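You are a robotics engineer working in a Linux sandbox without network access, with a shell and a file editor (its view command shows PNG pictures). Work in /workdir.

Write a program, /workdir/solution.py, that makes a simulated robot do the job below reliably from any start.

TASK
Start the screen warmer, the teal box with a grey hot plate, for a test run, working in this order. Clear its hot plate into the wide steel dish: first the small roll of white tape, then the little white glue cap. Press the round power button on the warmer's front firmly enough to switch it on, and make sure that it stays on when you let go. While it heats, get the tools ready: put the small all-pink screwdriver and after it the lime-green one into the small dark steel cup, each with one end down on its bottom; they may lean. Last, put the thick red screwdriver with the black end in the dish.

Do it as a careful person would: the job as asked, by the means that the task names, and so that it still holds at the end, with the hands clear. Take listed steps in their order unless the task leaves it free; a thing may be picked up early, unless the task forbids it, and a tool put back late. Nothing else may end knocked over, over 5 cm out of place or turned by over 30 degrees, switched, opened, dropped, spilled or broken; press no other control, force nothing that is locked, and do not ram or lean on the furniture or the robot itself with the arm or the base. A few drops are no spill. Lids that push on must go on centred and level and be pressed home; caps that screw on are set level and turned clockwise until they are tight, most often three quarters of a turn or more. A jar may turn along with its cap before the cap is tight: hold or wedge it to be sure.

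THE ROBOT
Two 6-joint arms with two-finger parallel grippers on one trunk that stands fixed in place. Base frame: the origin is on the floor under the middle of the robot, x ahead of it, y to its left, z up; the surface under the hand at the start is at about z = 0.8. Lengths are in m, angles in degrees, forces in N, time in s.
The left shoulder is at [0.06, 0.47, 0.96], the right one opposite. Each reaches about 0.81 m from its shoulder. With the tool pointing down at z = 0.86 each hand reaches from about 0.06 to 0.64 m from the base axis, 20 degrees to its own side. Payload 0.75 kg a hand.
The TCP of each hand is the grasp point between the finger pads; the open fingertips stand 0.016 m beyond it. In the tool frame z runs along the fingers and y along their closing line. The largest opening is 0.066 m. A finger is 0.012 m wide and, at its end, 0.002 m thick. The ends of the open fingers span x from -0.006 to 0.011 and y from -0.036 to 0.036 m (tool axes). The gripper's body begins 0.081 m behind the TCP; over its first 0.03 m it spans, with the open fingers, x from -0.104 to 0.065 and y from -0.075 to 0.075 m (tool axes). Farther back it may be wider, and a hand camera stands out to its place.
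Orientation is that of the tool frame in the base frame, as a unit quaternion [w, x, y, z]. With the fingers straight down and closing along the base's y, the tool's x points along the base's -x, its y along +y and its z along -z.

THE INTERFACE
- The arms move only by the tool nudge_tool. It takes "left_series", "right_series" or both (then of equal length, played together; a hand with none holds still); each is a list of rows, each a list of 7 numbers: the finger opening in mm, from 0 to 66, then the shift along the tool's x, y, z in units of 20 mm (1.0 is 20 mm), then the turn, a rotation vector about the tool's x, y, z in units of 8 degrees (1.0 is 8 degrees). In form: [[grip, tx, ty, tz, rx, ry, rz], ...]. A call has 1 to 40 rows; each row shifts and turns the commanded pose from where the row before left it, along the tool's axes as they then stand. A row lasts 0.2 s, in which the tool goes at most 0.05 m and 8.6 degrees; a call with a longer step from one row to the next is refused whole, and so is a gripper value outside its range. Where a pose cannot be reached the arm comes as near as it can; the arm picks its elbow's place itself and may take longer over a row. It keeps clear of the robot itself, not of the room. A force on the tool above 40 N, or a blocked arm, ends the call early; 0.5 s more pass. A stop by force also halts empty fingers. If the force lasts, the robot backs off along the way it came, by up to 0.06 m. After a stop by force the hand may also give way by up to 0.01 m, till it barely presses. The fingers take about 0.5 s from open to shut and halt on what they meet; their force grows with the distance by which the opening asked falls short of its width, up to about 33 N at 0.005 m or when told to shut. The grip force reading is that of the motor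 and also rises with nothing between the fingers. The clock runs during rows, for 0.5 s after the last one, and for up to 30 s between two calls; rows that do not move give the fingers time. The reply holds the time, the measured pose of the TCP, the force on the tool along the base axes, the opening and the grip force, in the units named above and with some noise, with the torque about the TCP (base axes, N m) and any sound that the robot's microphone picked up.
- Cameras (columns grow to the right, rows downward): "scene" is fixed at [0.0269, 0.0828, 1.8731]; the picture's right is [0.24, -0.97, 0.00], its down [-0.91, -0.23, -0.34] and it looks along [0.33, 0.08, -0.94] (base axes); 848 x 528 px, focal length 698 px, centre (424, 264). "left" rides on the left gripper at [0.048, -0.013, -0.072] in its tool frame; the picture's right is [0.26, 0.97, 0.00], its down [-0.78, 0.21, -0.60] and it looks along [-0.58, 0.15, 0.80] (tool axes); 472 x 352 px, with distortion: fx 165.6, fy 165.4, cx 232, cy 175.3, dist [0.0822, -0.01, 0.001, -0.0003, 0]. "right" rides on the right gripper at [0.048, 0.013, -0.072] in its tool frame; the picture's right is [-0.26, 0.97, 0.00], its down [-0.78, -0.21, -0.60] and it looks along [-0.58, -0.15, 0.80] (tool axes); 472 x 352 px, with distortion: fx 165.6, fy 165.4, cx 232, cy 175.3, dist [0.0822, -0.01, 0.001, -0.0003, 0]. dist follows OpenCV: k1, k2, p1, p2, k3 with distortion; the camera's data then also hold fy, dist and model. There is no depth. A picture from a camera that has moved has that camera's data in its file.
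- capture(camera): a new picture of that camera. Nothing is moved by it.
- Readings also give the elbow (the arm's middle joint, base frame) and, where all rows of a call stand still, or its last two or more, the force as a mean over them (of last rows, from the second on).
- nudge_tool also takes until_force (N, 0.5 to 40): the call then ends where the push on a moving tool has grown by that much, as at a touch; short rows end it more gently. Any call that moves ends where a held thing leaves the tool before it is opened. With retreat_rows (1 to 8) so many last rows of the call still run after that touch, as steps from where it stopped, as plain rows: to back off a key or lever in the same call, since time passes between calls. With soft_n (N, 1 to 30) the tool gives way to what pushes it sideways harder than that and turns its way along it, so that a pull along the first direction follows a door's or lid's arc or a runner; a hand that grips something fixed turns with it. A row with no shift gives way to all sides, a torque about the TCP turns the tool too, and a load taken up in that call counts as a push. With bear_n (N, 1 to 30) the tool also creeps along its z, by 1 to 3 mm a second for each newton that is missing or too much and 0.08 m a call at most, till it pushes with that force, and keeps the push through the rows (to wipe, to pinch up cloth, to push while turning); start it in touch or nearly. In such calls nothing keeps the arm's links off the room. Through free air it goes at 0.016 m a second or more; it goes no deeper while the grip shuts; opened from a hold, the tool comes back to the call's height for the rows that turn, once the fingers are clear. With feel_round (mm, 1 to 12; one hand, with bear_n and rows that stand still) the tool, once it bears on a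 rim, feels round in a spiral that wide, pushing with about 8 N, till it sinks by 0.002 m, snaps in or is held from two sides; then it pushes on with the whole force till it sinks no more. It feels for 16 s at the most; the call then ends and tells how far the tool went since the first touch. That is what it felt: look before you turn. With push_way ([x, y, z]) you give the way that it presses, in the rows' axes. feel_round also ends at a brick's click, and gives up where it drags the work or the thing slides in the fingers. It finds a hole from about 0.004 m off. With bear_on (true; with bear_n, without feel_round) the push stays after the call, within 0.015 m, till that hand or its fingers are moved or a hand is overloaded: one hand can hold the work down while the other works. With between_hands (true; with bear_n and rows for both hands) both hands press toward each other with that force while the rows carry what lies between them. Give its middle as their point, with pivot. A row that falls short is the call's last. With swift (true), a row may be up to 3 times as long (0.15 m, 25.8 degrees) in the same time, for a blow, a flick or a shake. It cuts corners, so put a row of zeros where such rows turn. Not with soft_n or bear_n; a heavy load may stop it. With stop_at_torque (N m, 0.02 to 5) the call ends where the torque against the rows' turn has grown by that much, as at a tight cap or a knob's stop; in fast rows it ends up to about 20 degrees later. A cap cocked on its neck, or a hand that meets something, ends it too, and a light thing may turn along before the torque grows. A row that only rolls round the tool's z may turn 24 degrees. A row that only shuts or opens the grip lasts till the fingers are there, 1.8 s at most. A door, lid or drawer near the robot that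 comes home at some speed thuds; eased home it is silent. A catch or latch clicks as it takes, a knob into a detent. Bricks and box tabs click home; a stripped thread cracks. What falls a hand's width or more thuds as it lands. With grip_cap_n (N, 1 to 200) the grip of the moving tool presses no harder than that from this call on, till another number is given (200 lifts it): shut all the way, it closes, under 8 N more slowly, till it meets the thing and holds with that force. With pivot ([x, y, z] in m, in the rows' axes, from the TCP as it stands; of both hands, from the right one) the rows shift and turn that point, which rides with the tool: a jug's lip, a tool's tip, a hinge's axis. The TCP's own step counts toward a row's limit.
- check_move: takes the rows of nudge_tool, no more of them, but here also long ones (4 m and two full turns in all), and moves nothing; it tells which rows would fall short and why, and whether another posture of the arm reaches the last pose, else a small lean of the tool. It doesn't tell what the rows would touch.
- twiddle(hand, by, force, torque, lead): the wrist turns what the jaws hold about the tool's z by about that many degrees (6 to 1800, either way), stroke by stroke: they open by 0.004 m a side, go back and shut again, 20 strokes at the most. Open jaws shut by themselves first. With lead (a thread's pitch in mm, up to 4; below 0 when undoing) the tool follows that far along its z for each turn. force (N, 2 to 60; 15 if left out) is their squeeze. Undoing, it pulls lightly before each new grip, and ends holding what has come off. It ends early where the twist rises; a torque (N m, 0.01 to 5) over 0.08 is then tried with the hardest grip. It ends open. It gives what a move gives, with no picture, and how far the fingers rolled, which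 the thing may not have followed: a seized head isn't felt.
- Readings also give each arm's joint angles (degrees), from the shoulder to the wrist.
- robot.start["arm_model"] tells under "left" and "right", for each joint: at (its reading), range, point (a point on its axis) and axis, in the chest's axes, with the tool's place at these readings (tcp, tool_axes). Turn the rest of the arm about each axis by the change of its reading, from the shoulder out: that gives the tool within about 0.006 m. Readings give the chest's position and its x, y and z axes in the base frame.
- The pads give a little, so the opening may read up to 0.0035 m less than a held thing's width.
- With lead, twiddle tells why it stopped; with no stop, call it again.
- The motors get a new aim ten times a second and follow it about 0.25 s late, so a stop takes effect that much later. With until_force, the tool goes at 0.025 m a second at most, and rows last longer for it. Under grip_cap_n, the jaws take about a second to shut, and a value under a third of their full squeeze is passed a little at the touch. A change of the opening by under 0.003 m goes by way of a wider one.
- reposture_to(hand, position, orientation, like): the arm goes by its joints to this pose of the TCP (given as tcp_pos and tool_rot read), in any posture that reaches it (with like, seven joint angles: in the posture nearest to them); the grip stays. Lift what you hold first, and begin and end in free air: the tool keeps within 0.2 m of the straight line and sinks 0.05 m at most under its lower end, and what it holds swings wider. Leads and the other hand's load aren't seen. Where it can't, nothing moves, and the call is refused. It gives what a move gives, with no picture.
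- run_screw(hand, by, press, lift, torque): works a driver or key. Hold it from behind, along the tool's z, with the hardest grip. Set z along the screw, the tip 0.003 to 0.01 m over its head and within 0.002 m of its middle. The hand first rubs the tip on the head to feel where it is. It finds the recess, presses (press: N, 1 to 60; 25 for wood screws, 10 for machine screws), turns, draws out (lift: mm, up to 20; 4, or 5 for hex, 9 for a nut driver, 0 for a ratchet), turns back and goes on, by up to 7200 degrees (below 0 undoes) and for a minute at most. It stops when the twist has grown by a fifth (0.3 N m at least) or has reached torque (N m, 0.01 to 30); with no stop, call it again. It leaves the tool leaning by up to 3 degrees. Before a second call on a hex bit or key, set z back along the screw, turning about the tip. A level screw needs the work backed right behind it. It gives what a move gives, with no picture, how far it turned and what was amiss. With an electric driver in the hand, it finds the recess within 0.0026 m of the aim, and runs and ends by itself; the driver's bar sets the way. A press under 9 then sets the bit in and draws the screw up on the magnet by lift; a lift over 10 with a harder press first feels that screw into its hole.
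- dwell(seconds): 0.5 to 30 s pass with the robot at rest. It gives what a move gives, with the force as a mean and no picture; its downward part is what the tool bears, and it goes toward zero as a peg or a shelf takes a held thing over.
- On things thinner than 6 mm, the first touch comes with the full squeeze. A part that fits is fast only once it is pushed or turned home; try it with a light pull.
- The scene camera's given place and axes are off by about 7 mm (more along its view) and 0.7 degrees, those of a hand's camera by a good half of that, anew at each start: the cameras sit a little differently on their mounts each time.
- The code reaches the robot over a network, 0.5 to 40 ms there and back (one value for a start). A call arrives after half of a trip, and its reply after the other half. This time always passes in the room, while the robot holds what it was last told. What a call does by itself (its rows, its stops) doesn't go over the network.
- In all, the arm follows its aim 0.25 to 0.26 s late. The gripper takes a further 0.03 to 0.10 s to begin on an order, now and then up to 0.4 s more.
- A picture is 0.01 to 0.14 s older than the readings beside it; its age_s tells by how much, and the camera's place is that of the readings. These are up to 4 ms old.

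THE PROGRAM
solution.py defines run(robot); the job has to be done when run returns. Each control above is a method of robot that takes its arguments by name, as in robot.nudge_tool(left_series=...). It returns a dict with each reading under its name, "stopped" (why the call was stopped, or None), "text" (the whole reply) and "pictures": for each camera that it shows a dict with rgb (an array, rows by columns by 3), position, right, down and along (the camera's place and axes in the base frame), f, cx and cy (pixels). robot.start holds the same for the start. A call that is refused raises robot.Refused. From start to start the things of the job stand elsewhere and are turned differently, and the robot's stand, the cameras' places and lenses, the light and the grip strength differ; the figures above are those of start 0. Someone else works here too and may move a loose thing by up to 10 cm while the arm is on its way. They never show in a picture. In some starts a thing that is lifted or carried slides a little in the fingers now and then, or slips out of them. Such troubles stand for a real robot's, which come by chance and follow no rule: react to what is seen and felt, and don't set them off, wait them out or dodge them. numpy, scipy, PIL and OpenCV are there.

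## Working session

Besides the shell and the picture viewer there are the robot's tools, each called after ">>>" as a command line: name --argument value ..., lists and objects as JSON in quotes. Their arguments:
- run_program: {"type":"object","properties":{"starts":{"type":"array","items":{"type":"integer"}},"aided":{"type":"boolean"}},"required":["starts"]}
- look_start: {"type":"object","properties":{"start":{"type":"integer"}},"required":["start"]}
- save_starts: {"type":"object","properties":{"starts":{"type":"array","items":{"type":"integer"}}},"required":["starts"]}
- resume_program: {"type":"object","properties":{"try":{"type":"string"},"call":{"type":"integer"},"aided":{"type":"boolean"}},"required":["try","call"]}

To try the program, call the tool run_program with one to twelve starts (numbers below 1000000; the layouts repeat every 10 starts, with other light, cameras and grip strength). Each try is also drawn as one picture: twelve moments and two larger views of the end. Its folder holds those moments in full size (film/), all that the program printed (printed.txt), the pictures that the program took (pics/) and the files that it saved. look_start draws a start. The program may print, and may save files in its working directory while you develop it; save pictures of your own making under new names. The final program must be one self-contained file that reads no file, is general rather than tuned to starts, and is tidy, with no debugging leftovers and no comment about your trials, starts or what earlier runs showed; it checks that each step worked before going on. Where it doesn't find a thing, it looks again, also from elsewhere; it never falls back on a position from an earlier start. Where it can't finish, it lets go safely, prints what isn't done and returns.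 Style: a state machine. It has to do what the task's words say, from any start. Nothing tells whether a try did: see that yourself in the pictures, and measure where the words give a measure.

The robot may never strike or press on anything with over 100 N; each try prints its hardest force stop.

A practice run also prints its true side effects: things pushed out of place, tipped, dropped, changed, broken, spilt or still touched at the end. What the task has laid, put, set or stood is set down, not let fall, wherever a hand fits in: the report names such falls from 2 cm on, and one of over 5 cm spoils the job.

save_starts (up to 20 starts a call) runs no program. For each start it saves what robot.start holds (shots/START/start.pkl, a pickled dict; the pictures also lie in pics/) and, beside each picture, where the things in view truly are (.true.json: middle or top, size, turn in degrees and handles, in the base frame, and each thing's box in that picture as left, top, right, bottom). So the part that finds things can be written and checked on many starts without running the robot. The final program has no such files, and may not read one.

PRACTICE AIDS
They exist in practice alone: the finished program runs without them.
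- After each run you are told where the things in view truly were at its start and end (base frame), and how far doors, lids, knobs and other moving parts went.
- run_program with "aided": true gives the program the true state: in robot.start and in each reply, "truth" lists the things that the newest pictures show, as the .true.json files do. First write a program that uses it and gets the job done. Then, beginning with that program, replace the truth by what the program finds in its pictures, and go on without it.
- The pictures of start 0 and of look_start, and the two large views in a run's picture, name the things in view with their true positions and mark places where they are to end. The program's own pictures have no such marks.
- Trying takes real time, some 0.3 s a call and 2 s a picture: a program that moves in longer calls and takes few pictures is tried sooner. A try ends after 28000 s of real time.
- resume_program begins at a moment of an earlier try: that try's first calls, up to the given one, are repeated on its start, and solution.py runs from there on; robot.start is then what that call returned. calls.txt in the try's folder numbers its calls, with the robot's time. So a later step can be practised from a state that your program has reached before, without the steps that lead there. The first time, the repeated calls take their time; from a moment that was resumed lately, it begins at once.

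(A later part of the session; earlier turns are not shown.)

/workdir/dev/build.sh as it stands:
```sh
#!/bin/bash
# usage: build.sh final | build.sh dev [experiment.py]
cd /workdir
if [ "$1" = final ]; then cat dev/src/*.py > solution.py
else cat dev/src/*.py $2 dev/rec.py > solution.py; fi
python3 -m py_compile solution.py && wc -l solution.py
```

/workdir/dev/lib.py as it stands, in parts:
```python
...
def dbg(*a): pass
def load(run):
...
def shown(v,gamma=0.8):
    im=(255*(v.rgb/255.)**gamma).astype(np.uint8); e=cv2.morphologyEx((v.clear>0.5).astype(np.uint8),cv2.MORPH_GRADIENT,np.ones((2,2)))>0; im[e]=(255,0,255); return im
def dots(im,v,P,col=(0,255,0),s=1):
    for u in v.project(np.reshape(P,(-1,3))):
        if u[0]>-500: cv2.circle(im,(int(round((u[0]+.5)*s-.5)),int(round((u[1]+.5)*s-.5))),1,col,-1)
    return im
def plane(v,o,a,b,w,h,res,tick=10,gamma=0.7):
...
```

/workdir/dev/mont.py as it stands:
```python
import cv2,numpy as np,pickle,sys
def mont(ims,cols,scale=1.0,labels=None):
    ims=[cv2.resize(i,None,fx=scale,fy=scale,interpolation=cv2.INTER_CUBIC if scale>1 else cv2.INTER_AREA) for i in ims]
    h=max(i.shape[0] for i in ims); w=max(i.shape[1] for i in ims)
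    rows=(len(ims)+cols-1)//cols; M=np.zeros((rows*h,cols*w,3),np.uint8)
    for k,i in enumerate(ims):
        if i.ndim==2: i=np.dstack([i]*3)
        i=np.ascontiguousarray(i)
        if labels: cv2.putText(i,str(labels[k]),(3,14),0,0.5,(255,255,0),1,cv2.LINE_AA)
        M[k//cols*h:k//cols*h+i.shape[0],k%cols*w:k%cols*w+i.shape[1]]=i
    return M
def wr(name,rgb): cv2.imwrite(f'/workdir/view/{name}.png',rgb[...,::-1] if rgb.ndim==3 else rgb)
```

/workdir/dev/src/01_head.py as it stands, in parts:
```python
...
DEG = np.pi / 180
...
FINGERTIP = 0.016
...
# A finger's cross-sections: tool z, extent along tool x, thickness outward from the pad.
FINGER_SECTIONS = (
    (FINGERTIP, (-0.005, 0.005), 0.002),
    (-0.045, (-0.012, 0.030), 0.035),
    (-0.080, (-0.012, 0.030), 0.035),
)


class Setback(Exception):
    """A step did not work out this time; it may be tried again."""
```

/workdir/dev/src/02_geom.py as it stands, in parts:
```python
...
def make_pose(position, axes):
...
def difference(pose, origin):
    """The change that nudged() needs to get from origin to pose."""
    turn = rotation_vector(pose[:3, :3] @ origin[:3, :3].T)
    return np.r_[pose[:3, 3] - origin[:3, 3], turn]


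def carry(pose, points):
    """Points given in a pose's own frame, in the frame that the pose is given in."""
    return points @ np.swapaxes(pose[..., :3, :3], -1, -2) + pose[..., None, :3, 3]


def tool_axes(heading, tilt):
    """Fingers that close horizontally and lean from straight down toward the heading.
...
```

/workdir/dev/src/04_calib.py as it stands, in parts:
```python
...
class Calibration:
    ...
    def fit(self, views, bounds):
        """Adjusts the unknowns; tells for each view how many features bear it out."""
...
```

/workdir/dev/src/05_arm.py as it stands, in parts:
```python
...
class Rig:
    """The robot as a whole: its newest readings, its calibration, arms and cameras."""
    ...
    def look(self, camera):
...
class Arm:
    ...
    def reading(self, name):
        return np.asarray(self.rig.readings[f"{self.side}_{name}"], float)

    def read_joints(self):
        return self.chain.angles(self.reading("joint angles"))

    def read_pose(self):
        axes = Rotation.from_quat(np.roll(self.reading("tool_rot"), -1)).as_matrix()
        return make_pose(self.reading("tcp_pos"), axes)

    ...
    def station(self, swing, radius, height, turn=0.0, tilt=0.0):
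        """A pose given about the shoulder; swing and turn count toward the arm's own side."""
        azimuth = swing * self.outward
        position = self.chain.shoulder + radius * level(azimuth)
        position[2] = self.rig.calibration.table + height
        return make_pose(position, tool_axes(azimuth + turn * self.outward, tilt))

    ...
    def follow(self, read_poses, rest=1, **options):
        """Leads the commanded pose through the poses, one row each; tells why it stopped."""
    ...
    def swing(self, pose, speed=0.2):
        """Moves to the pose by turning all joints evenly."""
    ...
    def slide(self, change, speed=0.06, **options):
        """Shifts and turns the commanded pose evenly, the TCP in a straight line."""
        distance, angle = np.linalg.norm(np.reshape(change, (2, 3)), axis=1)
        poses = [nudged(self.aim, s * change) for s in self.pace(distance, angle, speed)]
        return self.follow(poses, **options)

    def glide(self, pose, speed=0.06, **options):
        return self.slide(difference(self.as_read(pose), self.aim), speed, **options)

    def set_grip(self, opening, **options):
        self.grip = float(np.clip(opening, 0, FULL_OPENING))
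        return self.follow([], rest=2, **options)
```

View /workdir/view/a.png

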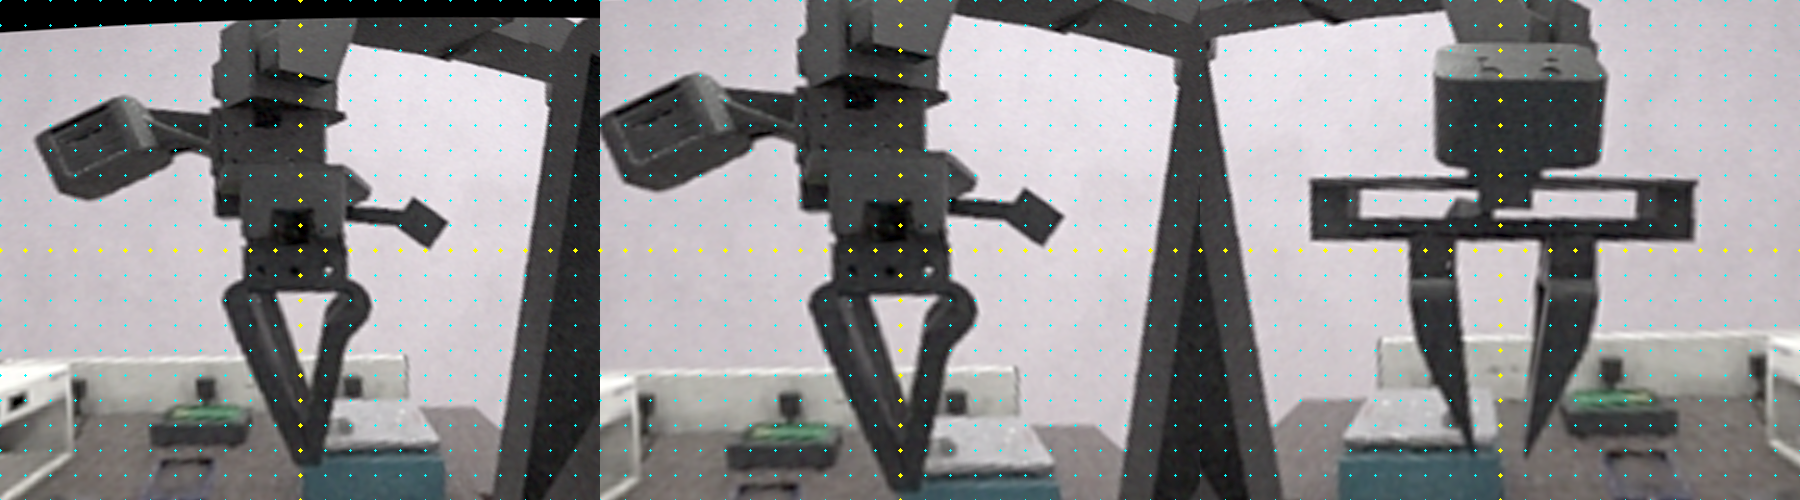

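```bash
cd /workdir
python3 - <<'E'
p='/workdir/dev/src/01_head.py'; s=open(p).read()
a=s.index("FINGER_SECTIONS = ("); b=s.index("class Setback")
s=s[:a]+"""FINGER_SECTIONS = (
    (FINGERTIP, (0.000, 0.008), 0.002),
    (-0.025, (-0.020, 0.014), 0.019),
    (-0.050, (-0.031, 0.028), 0.028),
    (-0.078, (-0.023, 0.020), 0.028),
)


"""+s[b:]
open(p,'w').write(s)
E
cat > dev/e3.py <<'E'
SURVEY=[(25,0.30,0.28,0,0),(15,0.38,0.24,-50,10),(-10,0.30,0.32,45,-10),(-25,0.42,0.23,-90,0),(-30,0.40,0.23,-150,0),(-40,0.36,0.25,60,15),(-45,0.52,0.22,0,25),(-55,0.42,0.23,-45,-15)]
def run(robot):
    rig=Rig(robot); L,R=rig.arms['left'],rig.arms['right']
    def park(a): a.swing(a.station(65*DEG,0.24,0.28))
    park(R); park(L)
    views=[rig.look('scene')]
    for a in (R,L):
        for s,r,h,t,ti in SURVEY:
            a.swing(a.station(s*DEG,r,h,t*DEG,ti*DEG)); views.append(rig.look(a.side))
        park(a)
    n=rig.calibration.fit(views,(np.array([0.2,-0.8]),np.array([1.1,1.0])))
    dbg('table',rig.calibration.table)
    def P(p,h=0,t=0,pt=(0.004,0,0.016)):
        A=tool_axes(h*DEG,t*DEG); return make_pose(np.array(p)-A@pt,A)
    def tip(a): return carry(a.pose,np.array([[0.004,0,0.016]]))[0]
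    def rep(a,tag,T): dbg(tag,'err',(difference(a.pose,T)*[1000,1000,1000,57,57,57]).round(1),'lag',(difference(a.read_pose(),a.aim)[:3]*1000).round(1),'F',a.reading('force'))
    def settle(a,T,n=3):
        for i in range(n):
            a.slide(difference(T,a.pose),0.03); rep(a,' settle',T)
    L.swing(L.station(-10*DEG,0.33,0.25)); L.set_grip(0.025)
    for xy,h,t in [((0.36,0.41),0,0),((0.52,0.27),-20,25)]:
        T=P([*xy,0.86],h,t); L.swing(T); rep(L,'hover',T)
        T=P([*xy,0.825],h,t); L.glide(T); rep(L,'down',T)
        T=P([*xy,0.812],h,t); L.slide(difference(T,L.pose),0.03); rep(L,'down2',T)
        T=P([*xy,0.800],h,t)
        d=difference(T,L.pose); d[2]-=0.008
        L.slide(d,0.012,until_force=4); rep(L,'touch',T)
        L.follow([],rest=2); rep(L,'rest',T)
        for i in range(4): L.slide(np.array([0,0,-0.0015,0,0,0])); rep(L,'more',T)
        T=P([*xy,0.87],h,t); L.glide(T); rep(L,'up',T); settle(L,T,2)
        rig.readings=robot.dwell(seconds=5); rep(L,'dwell',T)
    L.swing(P([0.3,0.45,0.98])); L.swing(P([0.25,0.57,0.95])); L.set_grip(0.066)
    T=P([0.27,0.575,0.86],-10,30); L.swing(T); rig.look('left')
    T=P([0.285,0.57,0.837],-10,42); L.swing(T); rep(L,'front',T); dbg(L.read_joints()/DEG); rig.look('left'); L.set_grip(0,grip_cap_n=10)
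    for x in (0.295,0.303):
        T=P([x,0.57,0.837],-10,42); L.slide(difference(T,L.pose),0.03); rep(L,'near',T)
    for i in range(14):
        d=difference(T,L.pose)*0.5; d[0]=0.002; d[3:]=0
        L.slide(d); dbg('push',tip(L),L.reading('force'),(difference(L.read_pose(),L.aim)[:3]*1000).round(1))
        if i%3==0: rig.look('left')
    T=P([0.275,0.57,0.845],-10,42); L.glide(T); L.set_grip(0.066); rig.look('left')
    T=P([0.26,0.575,0.87],-10,20); L.swing(T); rig.look('left')
    rig.readings=robot.dwell(seconds=10); rig.look('left'); dbg(rig.readings['text'])
E
dev/build.sh dev dev/e3.py
```

```text
670 solution.py
```

>>> run_program --starts '[5]'

```text
start 5: the program ran to its end; ended at 193 s after 101 calls; force stops 0; side effects: none; picture: runs/005_start5/film.png
truly, at the start (base frame, m): tape roll middle [0.425, 0.58, 0.891], turned -90.0 degrees; steel parts dish middle [0.595, -0.019, 0.821], turned -90.0 degrees; glue cap middle [0.355, 0.58, 0.895], turned -90.0 degrees; screen warmer key middle [0.313, 0.57, 0.837], slid to -0.0 (shut 0.0, open 0.002); pink screwdriver middle [0.498, -0.232, 0.806], turned 83.0 degrees; steel rinse cup middle [0.336, 0.101, 0.826], turned -19.0 degrees; green screwdriver middle [0.383, 0.239, 0.807], turned -144.0 degrees; red screwdriver middle [0.499, 0.164, 0.808], turned -104.0 degrees; bottle cap middle [0.36, -0.494, 0.98], turned -152.0 degrees; alcohol bottle middle [0.36, -0.494, 0.893], turned -152.0 degrees; microfibre cloth middle [0.438, -0.424, 0.805], its own corners [[0.376, -0.418, 0.803], [0.391, -0.463, 0.804], [0.496, -0.44, 0.806], [0.473, -0.374, 0.803]], 44% lying open; black wrapper middle [0.437, -0.499, 0.8], its own corners [[0.399, -0.48, 0.8], [0.409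, -0.534, 0.8], [0.476, -0.518, 0.8], [0.465, -0.465, 0.801]], 100% lying open; camera module middle [0.475, -0.449, 0.806], turned -115.0 degrees; broad tweezer leg middle [0.362, -0.365, 0.81], turned to -0.0 degrees (shut 0.0, open 4.0); old battery middle [0.49, -0.432, 0.802], turned -124.0 degrees; broad tweezers middle [0.36, -0.367, 0.806], turned -125.0 degrees
truly, at the end (base frame, m): tape roll middle [0.437, 0.585, 0.891], turned -86.0 degrees; steel parts dish middle [0.595, -0.019, 0.821], turned -90.0 degrees; glue cap middle [0.369, 0.579, 0.895], turned -87.0 degrees; screen warmer key middle [0.331, 0.562, 0.837], slid to -0.0 (shut 0.0, open 0.002); pink screwdriver middle [0.498, -0.232, 0.806], turned 83.0 degrees; steel rinse cup middle [0.336, 0.101, 0.826], turned -19.0 degrees; green screwdriver middle [0.383, 0.239, 0.807], turned -144.0 degrees; red screwdriver middle [0.499, 0.164, 0.808], turned -104.0 degrees; screen warmer middle [0.4, 0.649, 0.842], turned -85.0 degrees; bottle cap middle [0.36, -0.494, 0.98], turned -152.0 degrees; gold screwdriver middle [0.431, 0.33, 0.806], turned 11.0 degrees; alcohol bottle middle [0.36, -0.494, 0.893], turned -152.0 degrees; gold swivel cap middle [0.499, 0.341, 0.808], turned to 0.1 degrees (shut 0.0, open 360.0); screen warmer cord middle [0.364, 0.912, 0.81]; main board middle [0.35, -0.83, 0.801], turned -78.0 degrees; top counter drawer middle [0.326, 0.862, 0.649], slid to 0.0 (shut 0.0, open 0.3)
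truly, parts that move: screen warmer key slides from 0 (shut) to 2 (open) mm: -0 at the start, -0 to 1.5 on the way, -0 at the end; broad tweezer leg turns from 0 (shut) to 4 (open) degrees: -0 at the start, -0 to -0 on the way, -0 at the end; green swivel cap turns from 0 (shut) to 360 (open) degrees: 0 at the start, 0 to 0 on the way, 0 at the end; red swivel cap turns from 0 (shut) to 360 (open) degrees: -0 at the start, -0 to -0 on the way, -0 at the end; gold swivel cap turns from 0 (shut) to 360 (open) degrees: 0.1 at the start, 0.1 to 0.1 on the way, 0.1 at the end; fine tweezer leg turns from 0 (shut) to 6 (open) degrees: -0 at the start, -0 to -0 on the way, -0 at the end; pink swivel cap turns from 0 (shut) to 360 (open) degrees: -0 at the start, -0 to -0 on the way, -0 at the end; battery starter key slides from 0 (shut) to 2 (open) mm: -0 at the start, -0 to -0 on the way, -0 at the end
```

```bash
cd /workdir; ls; ls dev dev/src runs; wc -l dev/src/*.py; cat dev/build.sh; cat dev/rec.py
```

```text
__pycache__
dev
pics
runs
shots
solution.py
start0
view
dev:
base.py
build.sh
e1.py
e2.py
e3.py
evalcal.py
lib.py
meas.py
mont.py
rec.py
sfm.pkl
sfm.py
sfm1.py
sfm2.pkl
sfm2.py
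sfm3.py
sfm4.py
src
tab.py

dev/src:
01_head.py
02_geom.py
03_view.py
04_calib.py
05_arm.py

runs:
002_start0
003_start1
003_start2
003_start3
004_start4
005_start5
   42 dev/src/01_head.py
  149 dev/src/02_geom.py
   95 dev/src/03_view.py
  178 dev/src/04_calib.py
  124 dev/src/05_arm.py
  588 total
#!/bin/bash
# usage: build.sh final | build.sh dev [experiment.py]
cd /workdir
if [ "$1" = final ]; then cat dev/src/*.py > solution.py
else cat dev/src/*.py $2 dev/rec.py > solution.py; fi
python3 -m py_compile solution.py && wc -l solution.py


# ---- development only
import pickle as _pickle, time as _time, traceback as _tb, builtins as _bi
_DBG=open('dbg.txt','w'); _STASH=[]; _CLOCK=[0,0]
def dbg(*a):
    with np.printoptions(suppress=True,precision=4,linewidth=220): _bi.print(f'[{_CLOCK[0]} {_CLOCK[1]:.0f}s]',*a,file=_DBG,flush=True)
class _Rec:
    def __init__(s,r): s.r=r; s.start=r.start; s.Refused=r.Refused; s.calls=[]
    def __getattr__(s,n):
        def f(**k):
            out=getattr(s.r,n)(**k); _CLOCK[0]+=1; _CLOCK[1]=out.get('clock',_CLOCK[1])
            s.calls.append((n,k,{a:b for a,b in out.items() if a!='pictures'}))
            if out['stopped']: dbg('STOPPED',n,out['stopped'])
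            extra=[l for l in out['text'].split('\n') if 'sound' in l or 'heard' in l or 'micro' in l]
            if extra: dbg('SOUND',extra)
            return out
        return f
_VIEWS=[]
_look=Rig.look
def _look2(self,camera,*a,**k):
    v=_look(self,camera,*a,**k)
    _VIEWS.append(dict(call=_CLOCK[0],cam=camera,view=v,readings={a:b for a,b in self.readings.items() if a not in('pictures','text','arm_model')},cal=self.calibration.values.copy()))
    v.index=len(_VIEWS)-1
    return v
Rig.look=_look2
_run=run
def run(robot):
    r=_Rec(robot); t=_time.process_time()
    try: _run(r)
    except BaseException:
        dbg(_tb.format_exc()); raise
    finally:
        dbg('cpu',_time.process_time()-t)
        vs=[]
        for x in _VIEWS:
            d={k:v for k,v in x['view'].__dict__.items() if k in('camera','rgb','read_pose','pose','focal','centre','distortion','joints','index')}
            d['clear']=np.packbits(x['view'].clear>0.5); vs.append(dict(x,view=d))
        _pickle.dump(dict(start={k:v for k,v in robot.start.items() if k!='pictures'},calls=r.calls,views=vs,stash=_STASH),open('log.pkl','wb'))
```

```bash
cd /workdir; cat dev/src/01_head.py dev/src/02_geom.py dev/src/03_view.py
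```

```text
"""Starts the screen warmer for a test run and gets the tools ready.

The robot first calibrates its arms and cameras from pictures of the bench. A state
machine then takes the steps in their order: each step looks for what it needs, plans
the reach, acts, and checks the outcome in new pictures before the next one begins.

Lengths are in m and angles in radians, unless a name or a comment says otherwise.
Poses are 4 x 4 matrices in the base frame.
"""

import enum
import itertools
from dataclasses import dataclass

import cv2
import numpy as np
from scipy import ndimage, sparse
from scipy.sparse.csgraph import connected_components
from scipy.spatial.distance import cdist
from scipy.spatial.transform import Rotation

MM = 0.001
DEG = np.pi / 180
UP = np.array([0.0, 0.0, 1.0])
SIDES = ("left", "right")

NOMINAL_TABLE_Z = 0.8
FINGERTIP = 0.016
FULL_OPENING = 0.066
# A finger's cross-sections: tool z, extent along tool x, thickness outward from the pad.
FINGER_SECTIONS = (
    (FINGERTIP, (0.000, 0.008), 0.002),
    (-0.025, (-0.020, 0.014), 0.019),
    (-0.050, (-0.031, 0.028), 0.028),
    (-0.078, (-0.023, 0.020), 0.028),
)


class Setback(Exception):
    """A step did not work out this time; it may be tried again."""


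# ---------------------------------------------------------------------------- geometry


def unit(v):
    v = np.asarray(v, float)
    return v / np.maximum(np.linalg.norm(v, axis=-1, keepdims=True), 1e-12)


def level(heading):
    """The horizontal unit vector with this heading."""
    heading = np.asarray(heading, float)
    return np.stack([np.cos(heading), np.sin(heading), np.zeros_like(heading)], axis=-1)


def heading_of(v):
    return np.arctan2(v[..., 1], v[..., 0])


def wrapped(angle):
    return (angle + np.pi) % (2 * np.pi) - np.pi


def rotation(vector):
    vector = np.asarray(vector, float)
    matrix = Rotation.from_rotvec(vector.reshape(-1, 3)).as_matrix()
    return matrix.reshape(vector.shape[:-1] + (3, 3))


def rotation_vector(matrix):
    return Rotation.from_matrix(matrix).as_rotvec()


def make_pose(position, axes):
    position, axes = np.asarray(position, float), np.asarray(axes, float)
    pose = np.zeros(np.broadcast_shapes(position.shape[:-1], axes.shape[:-2]) + (4, 4))
    pose[..., :3, :3] = axes
    pose[..., :3, 3] = position
    pose[..., 3, 3] = 1
    return pose


def shifted(pose, shift):
    return make_pose(pose[..., :3, 3] + shift, pose[..., :3, :3])


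def nudged(pose, change):
    """The pose after a shift and a turn about its own origin, both in base axes."""
    return make_pose(pose[:3, 3] + change[:3], rotation(change[3:]) @ pose[:3, :3])


def difference(pose, origin):
    """The change that nudged() needs to get from origin to pose."""
    turn = rotation_vector(pose[:3, :3] @ origin[:3, :3].T)
    return np.r_[pose[:3, 3] - origin[:3, 3], turn]


def carry(pose, points):
    """Points given in a pose's own frame, in the frame that the pose is given in."""
    return points @ np.swapaxes(pose[..., :3, :3], -1, -2) + pose[..., None, :3, 3]


def tool_axes(heading, tilt):
    """Fingers that close horizontally and lean from straight down toward the heading.

    The hand camera sits on the side away from the heading and looks toward it.
    """
    heading, tilt = np.broadcast_arrays(heading, tilt)
    z = level(heading) * np.sin(tilt)[..., None] - UP * np.cos(tilt)[..., None]
    y = level(heading + np.pi / 2)
    return np.stack([np.cross(y, z), y, z], axis=-1)


def grid(*values):
    """Every combination of the values, as one array for each argument."""
    return [a.ravel() for a in np.meshgrid(*values, indexing="ij")]


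def span(half_width, step):
    count = int(round(half_width / step))
    return np.arange(-count, count + 1) * step


class Chain:
    """Kinematics of one arm: waist, shoulder, elbow and a spherical wrist."""

    def __init__(self, model, chest):
        self.used = [i for i, (low, high) in enumerate(model["range"]) if high > low]
        self.limits = np.take(model["range"], self.used, axis=0) * DEG
        self.axes = unit(np.take(model["axis"], self.used, axis=0)) @ chest[:3, :3].T
        self.points = carry(chest, np.take(model["point"], self.used, axis=0))
        axes = Rotation.from_matrix(np.transpose(model["tool_axes"])).as_matrix()
        self.tool = chest @ make_pose(model["tcp"], axes)
        self.tool, self.axes, self.points = self.frames(-self.angles(model["at"]))
        self.shoulder = self.points[1]

    def angles(self, reading):
        return np.take(reading, self.used) * DEG

    def frames(self, joints):
        """The tool's pose, and each joint's axis and a point on it."""
        link = np.broadcast_to(np.eye(4), joints.shape[:-1] + (4, 4))
        axes, points = [], []
        for i, (axis, point) in enumerate(zip(self.axes, self.points)):
            axes.append(link[..., :3, :3] @ axis)
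            points.append(link[..., :3, :3] @ point + link[..., :3, 3])
            turn = rotation(joints[..., i, None] * axis)
            link = link @ make_pose(point - turn @ point, turn)
        return link @ self.tool, np.stack(axes, axis=-2), np.stack(points, axis=-2)

    def forward(self, joints):
        return self.frames(joints)[0]

    def inverse(self, pose):
        """Joint angles with the elbow up, and by how much they keep off their limits.

        The stretched elbow and the straight wrist count as limits too.
        """
        shoulder, elbow, wrist = self.points[[1, 2, 4]]
        motion = pose @ np.linalg.inv(self.tool)
        reach = motion[..., :3, :3] @ wrist + motion[..., :3, 3] - shoulder
        upper, fore = elbow - shoulder, wrist - elbow
        ahead = np.cross(self.axes[1], UP)
        a, b = np.linalg.norm(upper), np.linalg.norm(fore)
        cosine = (np.sum(reach**2, axis=-1) - a * a - b * b) / (2 * a * b)
        bend = np.arccos(np.clip(cosine, -1, 1))
        pitch = np.arctan2(np.linalg.norm(reach[..., :2], axis=-1), reach[..., 2])
        pitch = pitch - np.arctan2(b * np.sin(bend), a + b * np.cos(bend))
        upper_zero = np.arctan2(upper @ ahead, upper[2])
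        fore_zero = np.arctan2(fore @ ahead, fore[2])
        arm = [
            wrapped(heading_of(reach) - heading_of(ahead)) * self.axes[0, 2],
            pitch - upper_zero,
            bend - (fore_zero - upper_zero),
        ]
        turned = np.eye(3)
        for angle, axis in zip(arm, self.axes):
            turned = turned @ rotation(angle[..., None] * axis)
        basis = np.column_stack([*self.axes[3:5], np.cross(*self.axes[3:5])])
        m = basis.T @ np.swapaxes(turned, -1, -2) @ motion[..., :3, :3] @ basis
        hand = [
            np.arctan2(m[..., 1, 0], -m[..., 2, 0]),
            np.arccos(np.clip(m[..., 0, 0], -1, 1)),
            np.arctan2(m[..., 0, 1], m[..., 0, 2]) * np.sign(self.axes[3] @ self.axes[5]),
        ]
        joints = np.stack(arm + hand, axis=-1)
        slack = np.minimum(joints - self.limits[:, 0], self.limits[:, 1] - joints)
        return joints, np.minimum(slack.min(axis=-1), np.minimum(bend, hand[1]))


# ------------------------------------------------------------------------------- views


def finger_corners(opening, sign):
    """The corners of one finger's hull, in the tool frame."""
    half = opening / 2
    return np.array([
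        (x, sign * y, z)
        for z, xs, thickness in FINGER_SECTIONS
        for x in xs
        for y in (half, half + thickness)
    ])


class View:
    """A picture with its lens, its camera's pose, and a mask of what the robot hides."""

    def __init__(self, camera, picture):
        self.camera = camera
        self.rgb = np.ascontiguousarray(picture["rgb"][..., :3])
        axes = np.column_stack([picture["right"], picture["down"], picture["along"]])
        self.read_pose = make_pose(picture["position"], Rotation.from_matrix(axes).as_matrix())
        self.pose = self.read_pose
        self.focal = np.array([picture["f"], picture.get("fy", picture["f"])])
        self.centre = np.array([picture["cx"], picture["cy"]])
        self.distortion = np.asarray(picture.get("dist", np.zeros(5)), float)
        self.joints = None
        self.clear = np.ones(self.rgb.shape[:2], np.float32)

    @property
    def position(self):
        return self.pose[:3, 3]

    def project(self, points):
        """Pixel places of points; those behind or far beside the camera get -1000."""
        local = (points - self.position) @ self.pose[:3, :3]
        depth = np.maximum(local[..., 2], 1e-6)
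        x, y = local[..., 0] / depth, local[..., 1] / depth
        k1, k2, p1, p2, _ = self.distortion
        r2 = x * x + y * y
        gain = 1 + r2 * (k1 + r2 * k2)
        u = x * gain + 2 * p1 * x * y + p2 * (r2 + 2 * x * x)
        v = y * gain + 2 * p2 * x * y + p1 * (r2 + 2 * y * y)
        pixels = np.stack([u, v], axis=-1) * self.focal + self.centre
        return np.where((r2 < 5)[..., None], pixels, -1000.0)

    def bearings(self, pixels):
        """Unit rays through pixels, in the camera's own axes."""
        ideal = (np.reshape(pixels, (-1, 1, 2)) - self.centre) / self.focal
        criteria = (cv2.TERM_CRITERIA_COUNT, 20, 0)
        flat = cv2.undistortPointsIter(ideal, np.eye(3), self.distortion, None, None, criteria)
        return unit(np.column_stack([flat.reshape(-1, 2), np.ones(len(flat))]))

    def pixel_size(self, points):
        """How long a stretch one pixel covers at these points."""
        return np.maximum((points - self.position) @ self.pose[:3, 2], 0.02) / self.focal[0]

    def sample(self, image, points):
        """The image's values where the points appear, and zero outside the picture."""
        pixels = self.project(points).astype(np.float32).reshape(-1, 2)
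        padded = np.pad(pixels, ((0, -len(pixels) % 1024), (0, 0))).reshape(-1, 1024, 2)
        values = cv2.remap(image, padded, None, cv2.INTER_LINEAR)
        values = values.reshape((-1,) + image.shape[2:])[: len(pixels)]
        return values.reshape(points.shape[:-1] + image.shape[2:])

    def hide(self, corners, margin=0):
        """Masks the convex body with these corners."""
        share = np.linspace(0, 1, 24)[:, None, None, None]
        pixels = self.project(corners[:, None] * share + corners[None] * (1 - share))
        pixels = pixels[pixels[..., 0] > -1000]
        if len(pixels):
            hull = cv2.convexHull(np.round(pixels).astype(np.int32))
            cv2.fillConvexPoly(self.clear, hull, 0)
            cv2.polylines(self.clear, [hull], True, 0, 2 * margin + 1)


class Sheet:
    """A grid of points on a horizontal plane, onto which views are rectified."""

    def __init__(self, low, high, height, step):
        x, y = np.meshgrid(*(np.arange(low[i], high[i], step) for i in (0, 1)), indexing="ij")
        self.points = np.dstack([x, y, np.full_like(x, height)])
        self.step = step

    @classmethod
    def around(cls, centre, reach, height, step):
        return cls(centre[:2] - reach, centre[:2] + reach, height, step)

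    def place(self, cells):
        """The points at (row, column) cells, which need not be whole numbers."""
        cells = np.asarray(cells, float)
        flat = np.concatenate([cells, np.zeros(cells.shape[:-1] + (1,))], axis=-1)
        return self.points[0, 0] + flat * self.step
```

```bash
cd /workdir; cat dev/src/04_calib.py dev/src/05_arm.py
```

```text
# ------------------------------------------------------------------------- calibration


class Features:
    """SIFT features of a view, taken from its picture rectified onto the table."""

    def __init__(self, view, bounds):
        height = view.position[2] - NOMINAL_TABLE_Z
        low = np.maximum(view.position[:2] - 2 * height, bounds[0])
        high = np.minimum(view.position[:2] + 2 * height, bounds[1])
        sheet = Sheet(low, high, NOMINAL_TABLE_Z, np.clip(height / 270, 0.6 * MM, 1.1 * MM))
        grey = cv2.cvtColor(view.rgb, cv2.COLOR_RGB2GRAY)
        image = view.sample((255 * (grey / 255) ** 0.6).astype(np.uint8), sheet.points)
        usable = (view.sample(view.clear, sheet.points) > 0.99).astype(np.uint8)
        usable = cv2.erode(usable, np.ones((9, 9)))
        sift = cv2.SIFT_create(3000, contrastThreshold=0.02, enable_precise_upscale=True)
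        spots = {k.pt: k for k in sift.detect(image, usable) if k.size < 14}
        for spot in spots.values():
            spot.angle = 0
        spots, descriptors = sift.compute(image, list(spots.values()))
        if not spots:
            raise Setback(f"the {view.camera} camera shows no detail of the bench")
        self.points = sheet.place([spot.pt[::-1] for spot in spots])
        self.bearings = view.bearings(view.project(self.points))
        self.descriptors = np.sqrt(descriptors / (descriptors.sum(axis=1, keepdims=True) + 1))

    def match(self, other):
        """Index pairs of alike features that also agree about the table's plane."""
        likeness = self.descriptors @ other.descriptors.T
        apart = cdist(self.points, other.points)
        likeness[apart > 0.07] = 0
        rows = np.arange(len(likeness))
        best = likeness.argmax(axis=1)
        mutual = likeness.argmax(axis=0)[best] == rows
        first = likeness[rows, best]
        likeness[rows, best] = 0
        good = mutual & (first > 0.85) & (1 - first < 0.6 * (1 - likeness.max(axis=1)))
        pairs = np.column_stack([rows[good], best[good]])
        if len(pairs) >= 10:
            here, there = self.points[pairs[:, 0], :2], other.points[pairs[:, 1], :2]
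            _, agree = cv2.findHomography(here / MM, there / MM, cv2.RANSAC, 2.5)
            if agree is not None and agree.sum() >= 10:
                return pairs[agree[:, 0] > 0]
        return pairs[:0]


class Calibration:
    """Where the hands and cameras truly are, as opposed to where they are read.

    The unknowns are each arm's joint offsets, each camera's seat on its mount and the
    table's height. They are fitted to features that several views have in common.
    """

    JOINTS = {"left": slice(0, 6), "right": slice(12, 18)}
    MOUNT = {"left": slice(6, 12), "right": slice(18, 24), "scene": slice(24, 30)}
    ARM_SPREAD = [1.0 * DEG] * 3 + [3.0 * DEG] * 3 + [4 * MM] * 3 + [0.4 * DEG] * 3
    SPREAD = np.array(2 * ARM_SPREAD + [8 * MM] * 3 + [0.7 * DEG] * 3 + [5 * MM])
    VIEW_SPREAD = np.array([0.5 * MM] * 3 + [0.12 * DEG] * 3)

    def __init__(self, chains):
        self.chains = chains
        self.values = np.zeros(len(self.SPREAD))

    @property
    def table(self):
        return NOMINAL_TABLE_Z + self.values[-1]

    def offsets(self, side):
        return self.values[self.JOINTS[side]]

    def correction(self, side, joints, values=None):
        """The motion that takes whatever rides on a hand from its read to its true place."""
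        values = self.values if values is None else values
        true, read = self.chains[side].forward(joints + [values[self.JOINTS[side]], np.zeros(6)])
        return true @ np.linalg.inv(read)

    def camera_pose(self, view, values=None):
        values = self.values if values is None else values
        seat = values[self.MOUNT[view.camera]]
        pose = view.read_pose @ make_pose(seat[:3], rotation(seat[3:]))
        if view.camera in SIDES:
            pose = self.correction(view.camera, view.joints, values) @ pose
        return pose

    def fit(self, views, bounds):
        """Adjusts the unknowns; tells for each view how many features bear it out."""
        owner, track, bearings, points = self._tracks([Features(v, bounds) for v in views])
        poses = np.array([self.camera_pose(view) for view in views])
        focal = np.array([view.focal[0] for view in views])[owner]
        across = unit(np.cross(bearings, [0, 1, 0]))
        normals = np.stack([across, np.cross(bearings, across)], axis=1) * focal[:, None, None]
        for softness in np.maximum(20 * 0.65 ** np.arange(16), 0.7):
            miss = self._step(views, poses, points, owner, track, normals, softness)
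        for view in views:
            view.pose = self.camera_pose(view)
        return np.bincount(owner, miss < 1.0, len(views))

    @staticmethod
    def _tracks(features):
        """Joins matched features into tracks that each stand for one point of the bench."""
        first = np.cumsum([0] + [len(f.points) for f in features])
        links = np.concatenate([
            features[i].match(features[j]) + (first[i], first[j])
            for i, j in itertools.combinations(range(len(features)), 2)
        ])
        if len(links) < 100:
            raise Setback("the cameras' pictures have too little in common")
        graph = sparse.coo_matrix((np.ones(len(links)), links.T), shape=(first[-1],) * 2)
        label = connected_components(graph, directed=False)[1]
        shared = np.bincount(label)[label] >= 2
        owner = np.repeat(np.arange(len(features)), np.diff(first))[shared]
        _, sample, track = np.unique(label[shared], return_index=True, return_inverse=True)
        bearings = np.concatenate([f.bearings for f in features])[shared]
        points = np.concatenate([f.points for f in features])[shared][sample]
        return owner, track, bearings, points

    def _step(self, views, poses, points, owner, track, normals, softness):
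        """One Gauss-Newton step of the bundle adjustment; returns the misses in pixels."""
        count, unknowns = len(points), len(self.values)
        size = 6 * len(views) + unknowns

        def rows(values, first_column, width):
            """Sparse Jacobian rows, each with one run of values from its first column on."""
            values = values.reshape(-1, values.shape[-1])
            columns = first_column.reshape(-1, 1) + np.arange(values.shape[1])
            starts = np.arange(len(values) + 1) * values.shape[1]
            shape = (len(values), width)
            return sparse.csr_matrix((values.ravel(), columns.ravel(), starts), shape=shape)

        # Each feature's ray should pass through its point.
        offset = points[track] - poses[owner, :3, 3]
        distance = np.linalg.norm(offset, axis=1)[:, None, None]
        ray = unit(offset)[:, None, :]
        planes = normals @ np.swapaxes(poses[owner, :3, :3], 1, 2)
        error = np.sum(planes * ray, axis=2)
        miss = np.linalg.norm(error, axis=1)
        weight = (2 / np.sqrt(1 + (miss / softness) ** 2))[:, None, None]
        slope = (planes - error[..., None] * ray) / distance * weight
        turn = np.cross(planes, ray) * weight
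        by_point = [rows(slope, np.repeat(3 * track, 2), 3 * count)]
        by_camera = [rows(np.dstack([-slope, turn]), np.repeat(6 * owner, 2), size)]
        errors = [(error * weight[..., 0]).ravel()]

        # Most points lie on the table or on flat things; none lies under it.
        rise = points[:, 2] - self.table
        spread = np.where(rise > 0, 2.5 * MM, 1.5 * MM)
        weight = 0.3 / np.sqrt(spread**2 + rise**2)[:, None]
        by_point.append(rows(weight, 3 * np.arange(count) + 2, 3 * count))
        by_camera.append(rows(-weight, np.full(count, size - 1), size))
        errors.append(rise * weight[:, 0])

        # Each view stands near where the unknowns put it, and these are small.
        prior = np.diag(1 / np.r_[np.tile(self.VIEW_SPREAD, len(views)), self.SPREAD])
        departure = []
        for i, view in enumerate(views):
            expected = self.camera_pose(view)
            departure.append(difference(poses[i], expected))
            for k, probe in enumerate(np.eye(unknowns) * 1e-5):
                change = difference(self.camera_pose(view, self.values + probe), expected) / 1e-5
                prior[6 * i : 6 * i + 6, k - unknowns] = -change / self.VIEW_SPREAD
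        departure = np.r_[np.ravel(departure), self.values] * np.diag(prior)

        by_point, by_camera = sparse.vstack(by_point), sparse.vstack(by_camera)
        errors = np.concatenate(errors)
        blocks = (by_point.T @ by_point + sparse.identity(3 * count)).tobsr((3, 3))
        blocks.data = np.linalg.inv(blocks.data)
        mixed = by_camera.T @ by_point
        pull = by_point.T @ errors
        normal = (by_camera.T @ by_camera - mixed @ blocks @ mixed.T).toarray() + prior.T @ prior
        gradient = by_camera.T @ errors - mixed @ (blocks @ pull) + prior.T @ departure
        step = -np.linalg.solve(normal, gradient)
        points -= (blocks @ (pull + mixed.T @ step)).reshape(-1, 3)
        for i in range(len(views)):
            poses[i] = nudged(poses[i], step[6 * i : 6 * i + 6])
        self.values += step[-unknowns:]
        return miss


# -------------------------------------------------------------------------------- arms


class Rig:
    """The robot as a whole: its newest readings, its calibration, arms and cameras."""

    def __init__(self, robot):
        self.robot = robot
        self.readings = robot.start
        start = robot.start
        chest = make_pose(start["chest position"], np.transpose(start["chest axes"]))
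        chains = {side: Chain(start["arm_model"][side], chest) for side in SIDES}
        self.calibration = Calibration(chains)
        self.arms = {side: Arm(self, side, chains[side]) for side in SIDES}

    def look(self, camera):
        view = View(camera, self.robot.capture(camera=camera)["pictures"][camera])
        if camera in SIDES:
            view.joints = self.arms[camera].read_joints()
        view.pose = self.calibration.camera_pose(view)
        if camera in SIDES:
            self.arms[camera].mask_fingers(view)
        return view


class Arm:
    """One arm. Poses and joint angles are true ones, unless their name says "read"."""

    def __init__(self, rig, side, chain):
        self.rig = rig
        self.side = side
        self.chain = chain
        self.outward = 1 if side == "left" else -1
        self.grip = FULL_OPENING
        self.aim = self.read_pose()

    def reading(self, name):
        return np.asarray(self.rig.readings[f"{self.side}_{name}"], float)

    def read_joints(self):
        return self.chain.angles(self.reading("joint angles"))

    def read_pose(self):
        axes = Rotation.from_quat(np.roll(self.reading("tool_rot"), -1)).as_matrix()
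        return make_pose(self.reading("tcp_pos"), axes)

    @property
    def offsets(self):
        return self.rig.calibration.offsets(self.side)

    @property
    def pose(self):
        return self.rig.calibration.correction(self.side, self.read_joints()) @ self.read_pose()

    @property
    def opening(self):
        return float(self.reading("opening"))

    def as_read(self, pose):
        """What the readings show when the tool truly stands at this pose."""
        return self.chain.forward(self.chain.inverse(pose)[0] - self.offsets)

    def station(self, swing, radius, height, turn=0.0, tilt=0.0):
        """A pose given about the shoulder; swing and turn count toward the arm's own side."""
        azimuth = swing * self.outward
        position = self.chain.shoulder + radius * level(azimuth)
        position[2] = self.rig.calibration.table + height
        return make_pose(position, tool_axes(azimuth + turn * self.outward, tilt))

    def mask_fingers(self, view):
        hand = self.rig.calibration.correction(self.side, view.joints) @ self.read_pose()
        for sign in (-1, 1):
            view.hide(carry(hand, finger_corners(self.opening, sign)), margin=3)

    def follow(self, read_poses, rest=1, **options):
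        """Leads the commanded pose through the poses, one row each; tells why it stopped."""
        rows = []
        for pose in read_poses:
            step = np.linalg.inv(self.aim) @ pose
            turn = rotation_vector(step[:3, :3])
            rows.append([self.grip / MM, *(step[:3, 3] / 0.02), *(turn / (8 * DEG))])
            self.aim = pose
        rows += [[self.grip / MM] + [0] * 6] * rest
        for first in range(0, len(rows), 40):
            series = np.array(rows[first : first + 40]).tolist()
            reply = self.rig.robot.nudge_tool(**{f"{self.side}_series": series}, **options)
            self.rig.readings = reply
            if reply["stopped"]:
                self.aim = self.read_pose()
                return reply["stopped"]
        return None

    @staticmethod
    def pace(distance, angle, speed):
        """The shares of a move at which its rows end, so that it starts and ends gently."""
        rows = max(distance / (0.2 * speed), angle / (7.5 * DEG), 1e-6)
        count = int(np.ceil(rows))
        steps = np.r_[0.3, 0.65, np.ones(count - 1), 0.65, 0.3] if count > 2 else np.ones(count)
        return np.cumsum(steps) / steps.sum()

    def swing(self, pose, speed=0.2):
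        """Moves to the pose by turning all joints evenly."""
        start = self.chain.inverse(self.aim)[0]
        change = self.chain.inverse(pose)[0] - self.offsets - start
        path = self.chain.forward(start + np.linspace(0, 1, 41)[:, None] * change)
        steps = np.array([difference(b, a) for a, b in zip(path, path[1:])])
        distance, angle = 40 * np.linalg.norm(steps.reshape(-1, 2, 3), axis=2).max(axis=0)
        shares = self.pace(distance, angle, speed)
        return self.follow(self.chain.forward(start + shares[:, None] * change))

    def slide(self, change, speed=0.06, **options):
        """Shifts and turns the commanded pose evenly, the TCP in a straight line."""
        distance, angle = np.linalg.norm(np.reshape(change, (2, 3)), axis=1)
        poses = [nudged(self.aim, s * change) for s in self.pace(distance, angle, speed)]
        return self.follow(poses, **options)

    def glide(self, pose, speed=0.06, **options):
        return self.slide(difference(self.as_read(pose), self.aim), speed, **options)

    def set_grip(self, opening, **options):
        self.grip = float(np.clip(opening, 0, FULL_OPENING))
        return self.follow([], rest=2, **options)
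```

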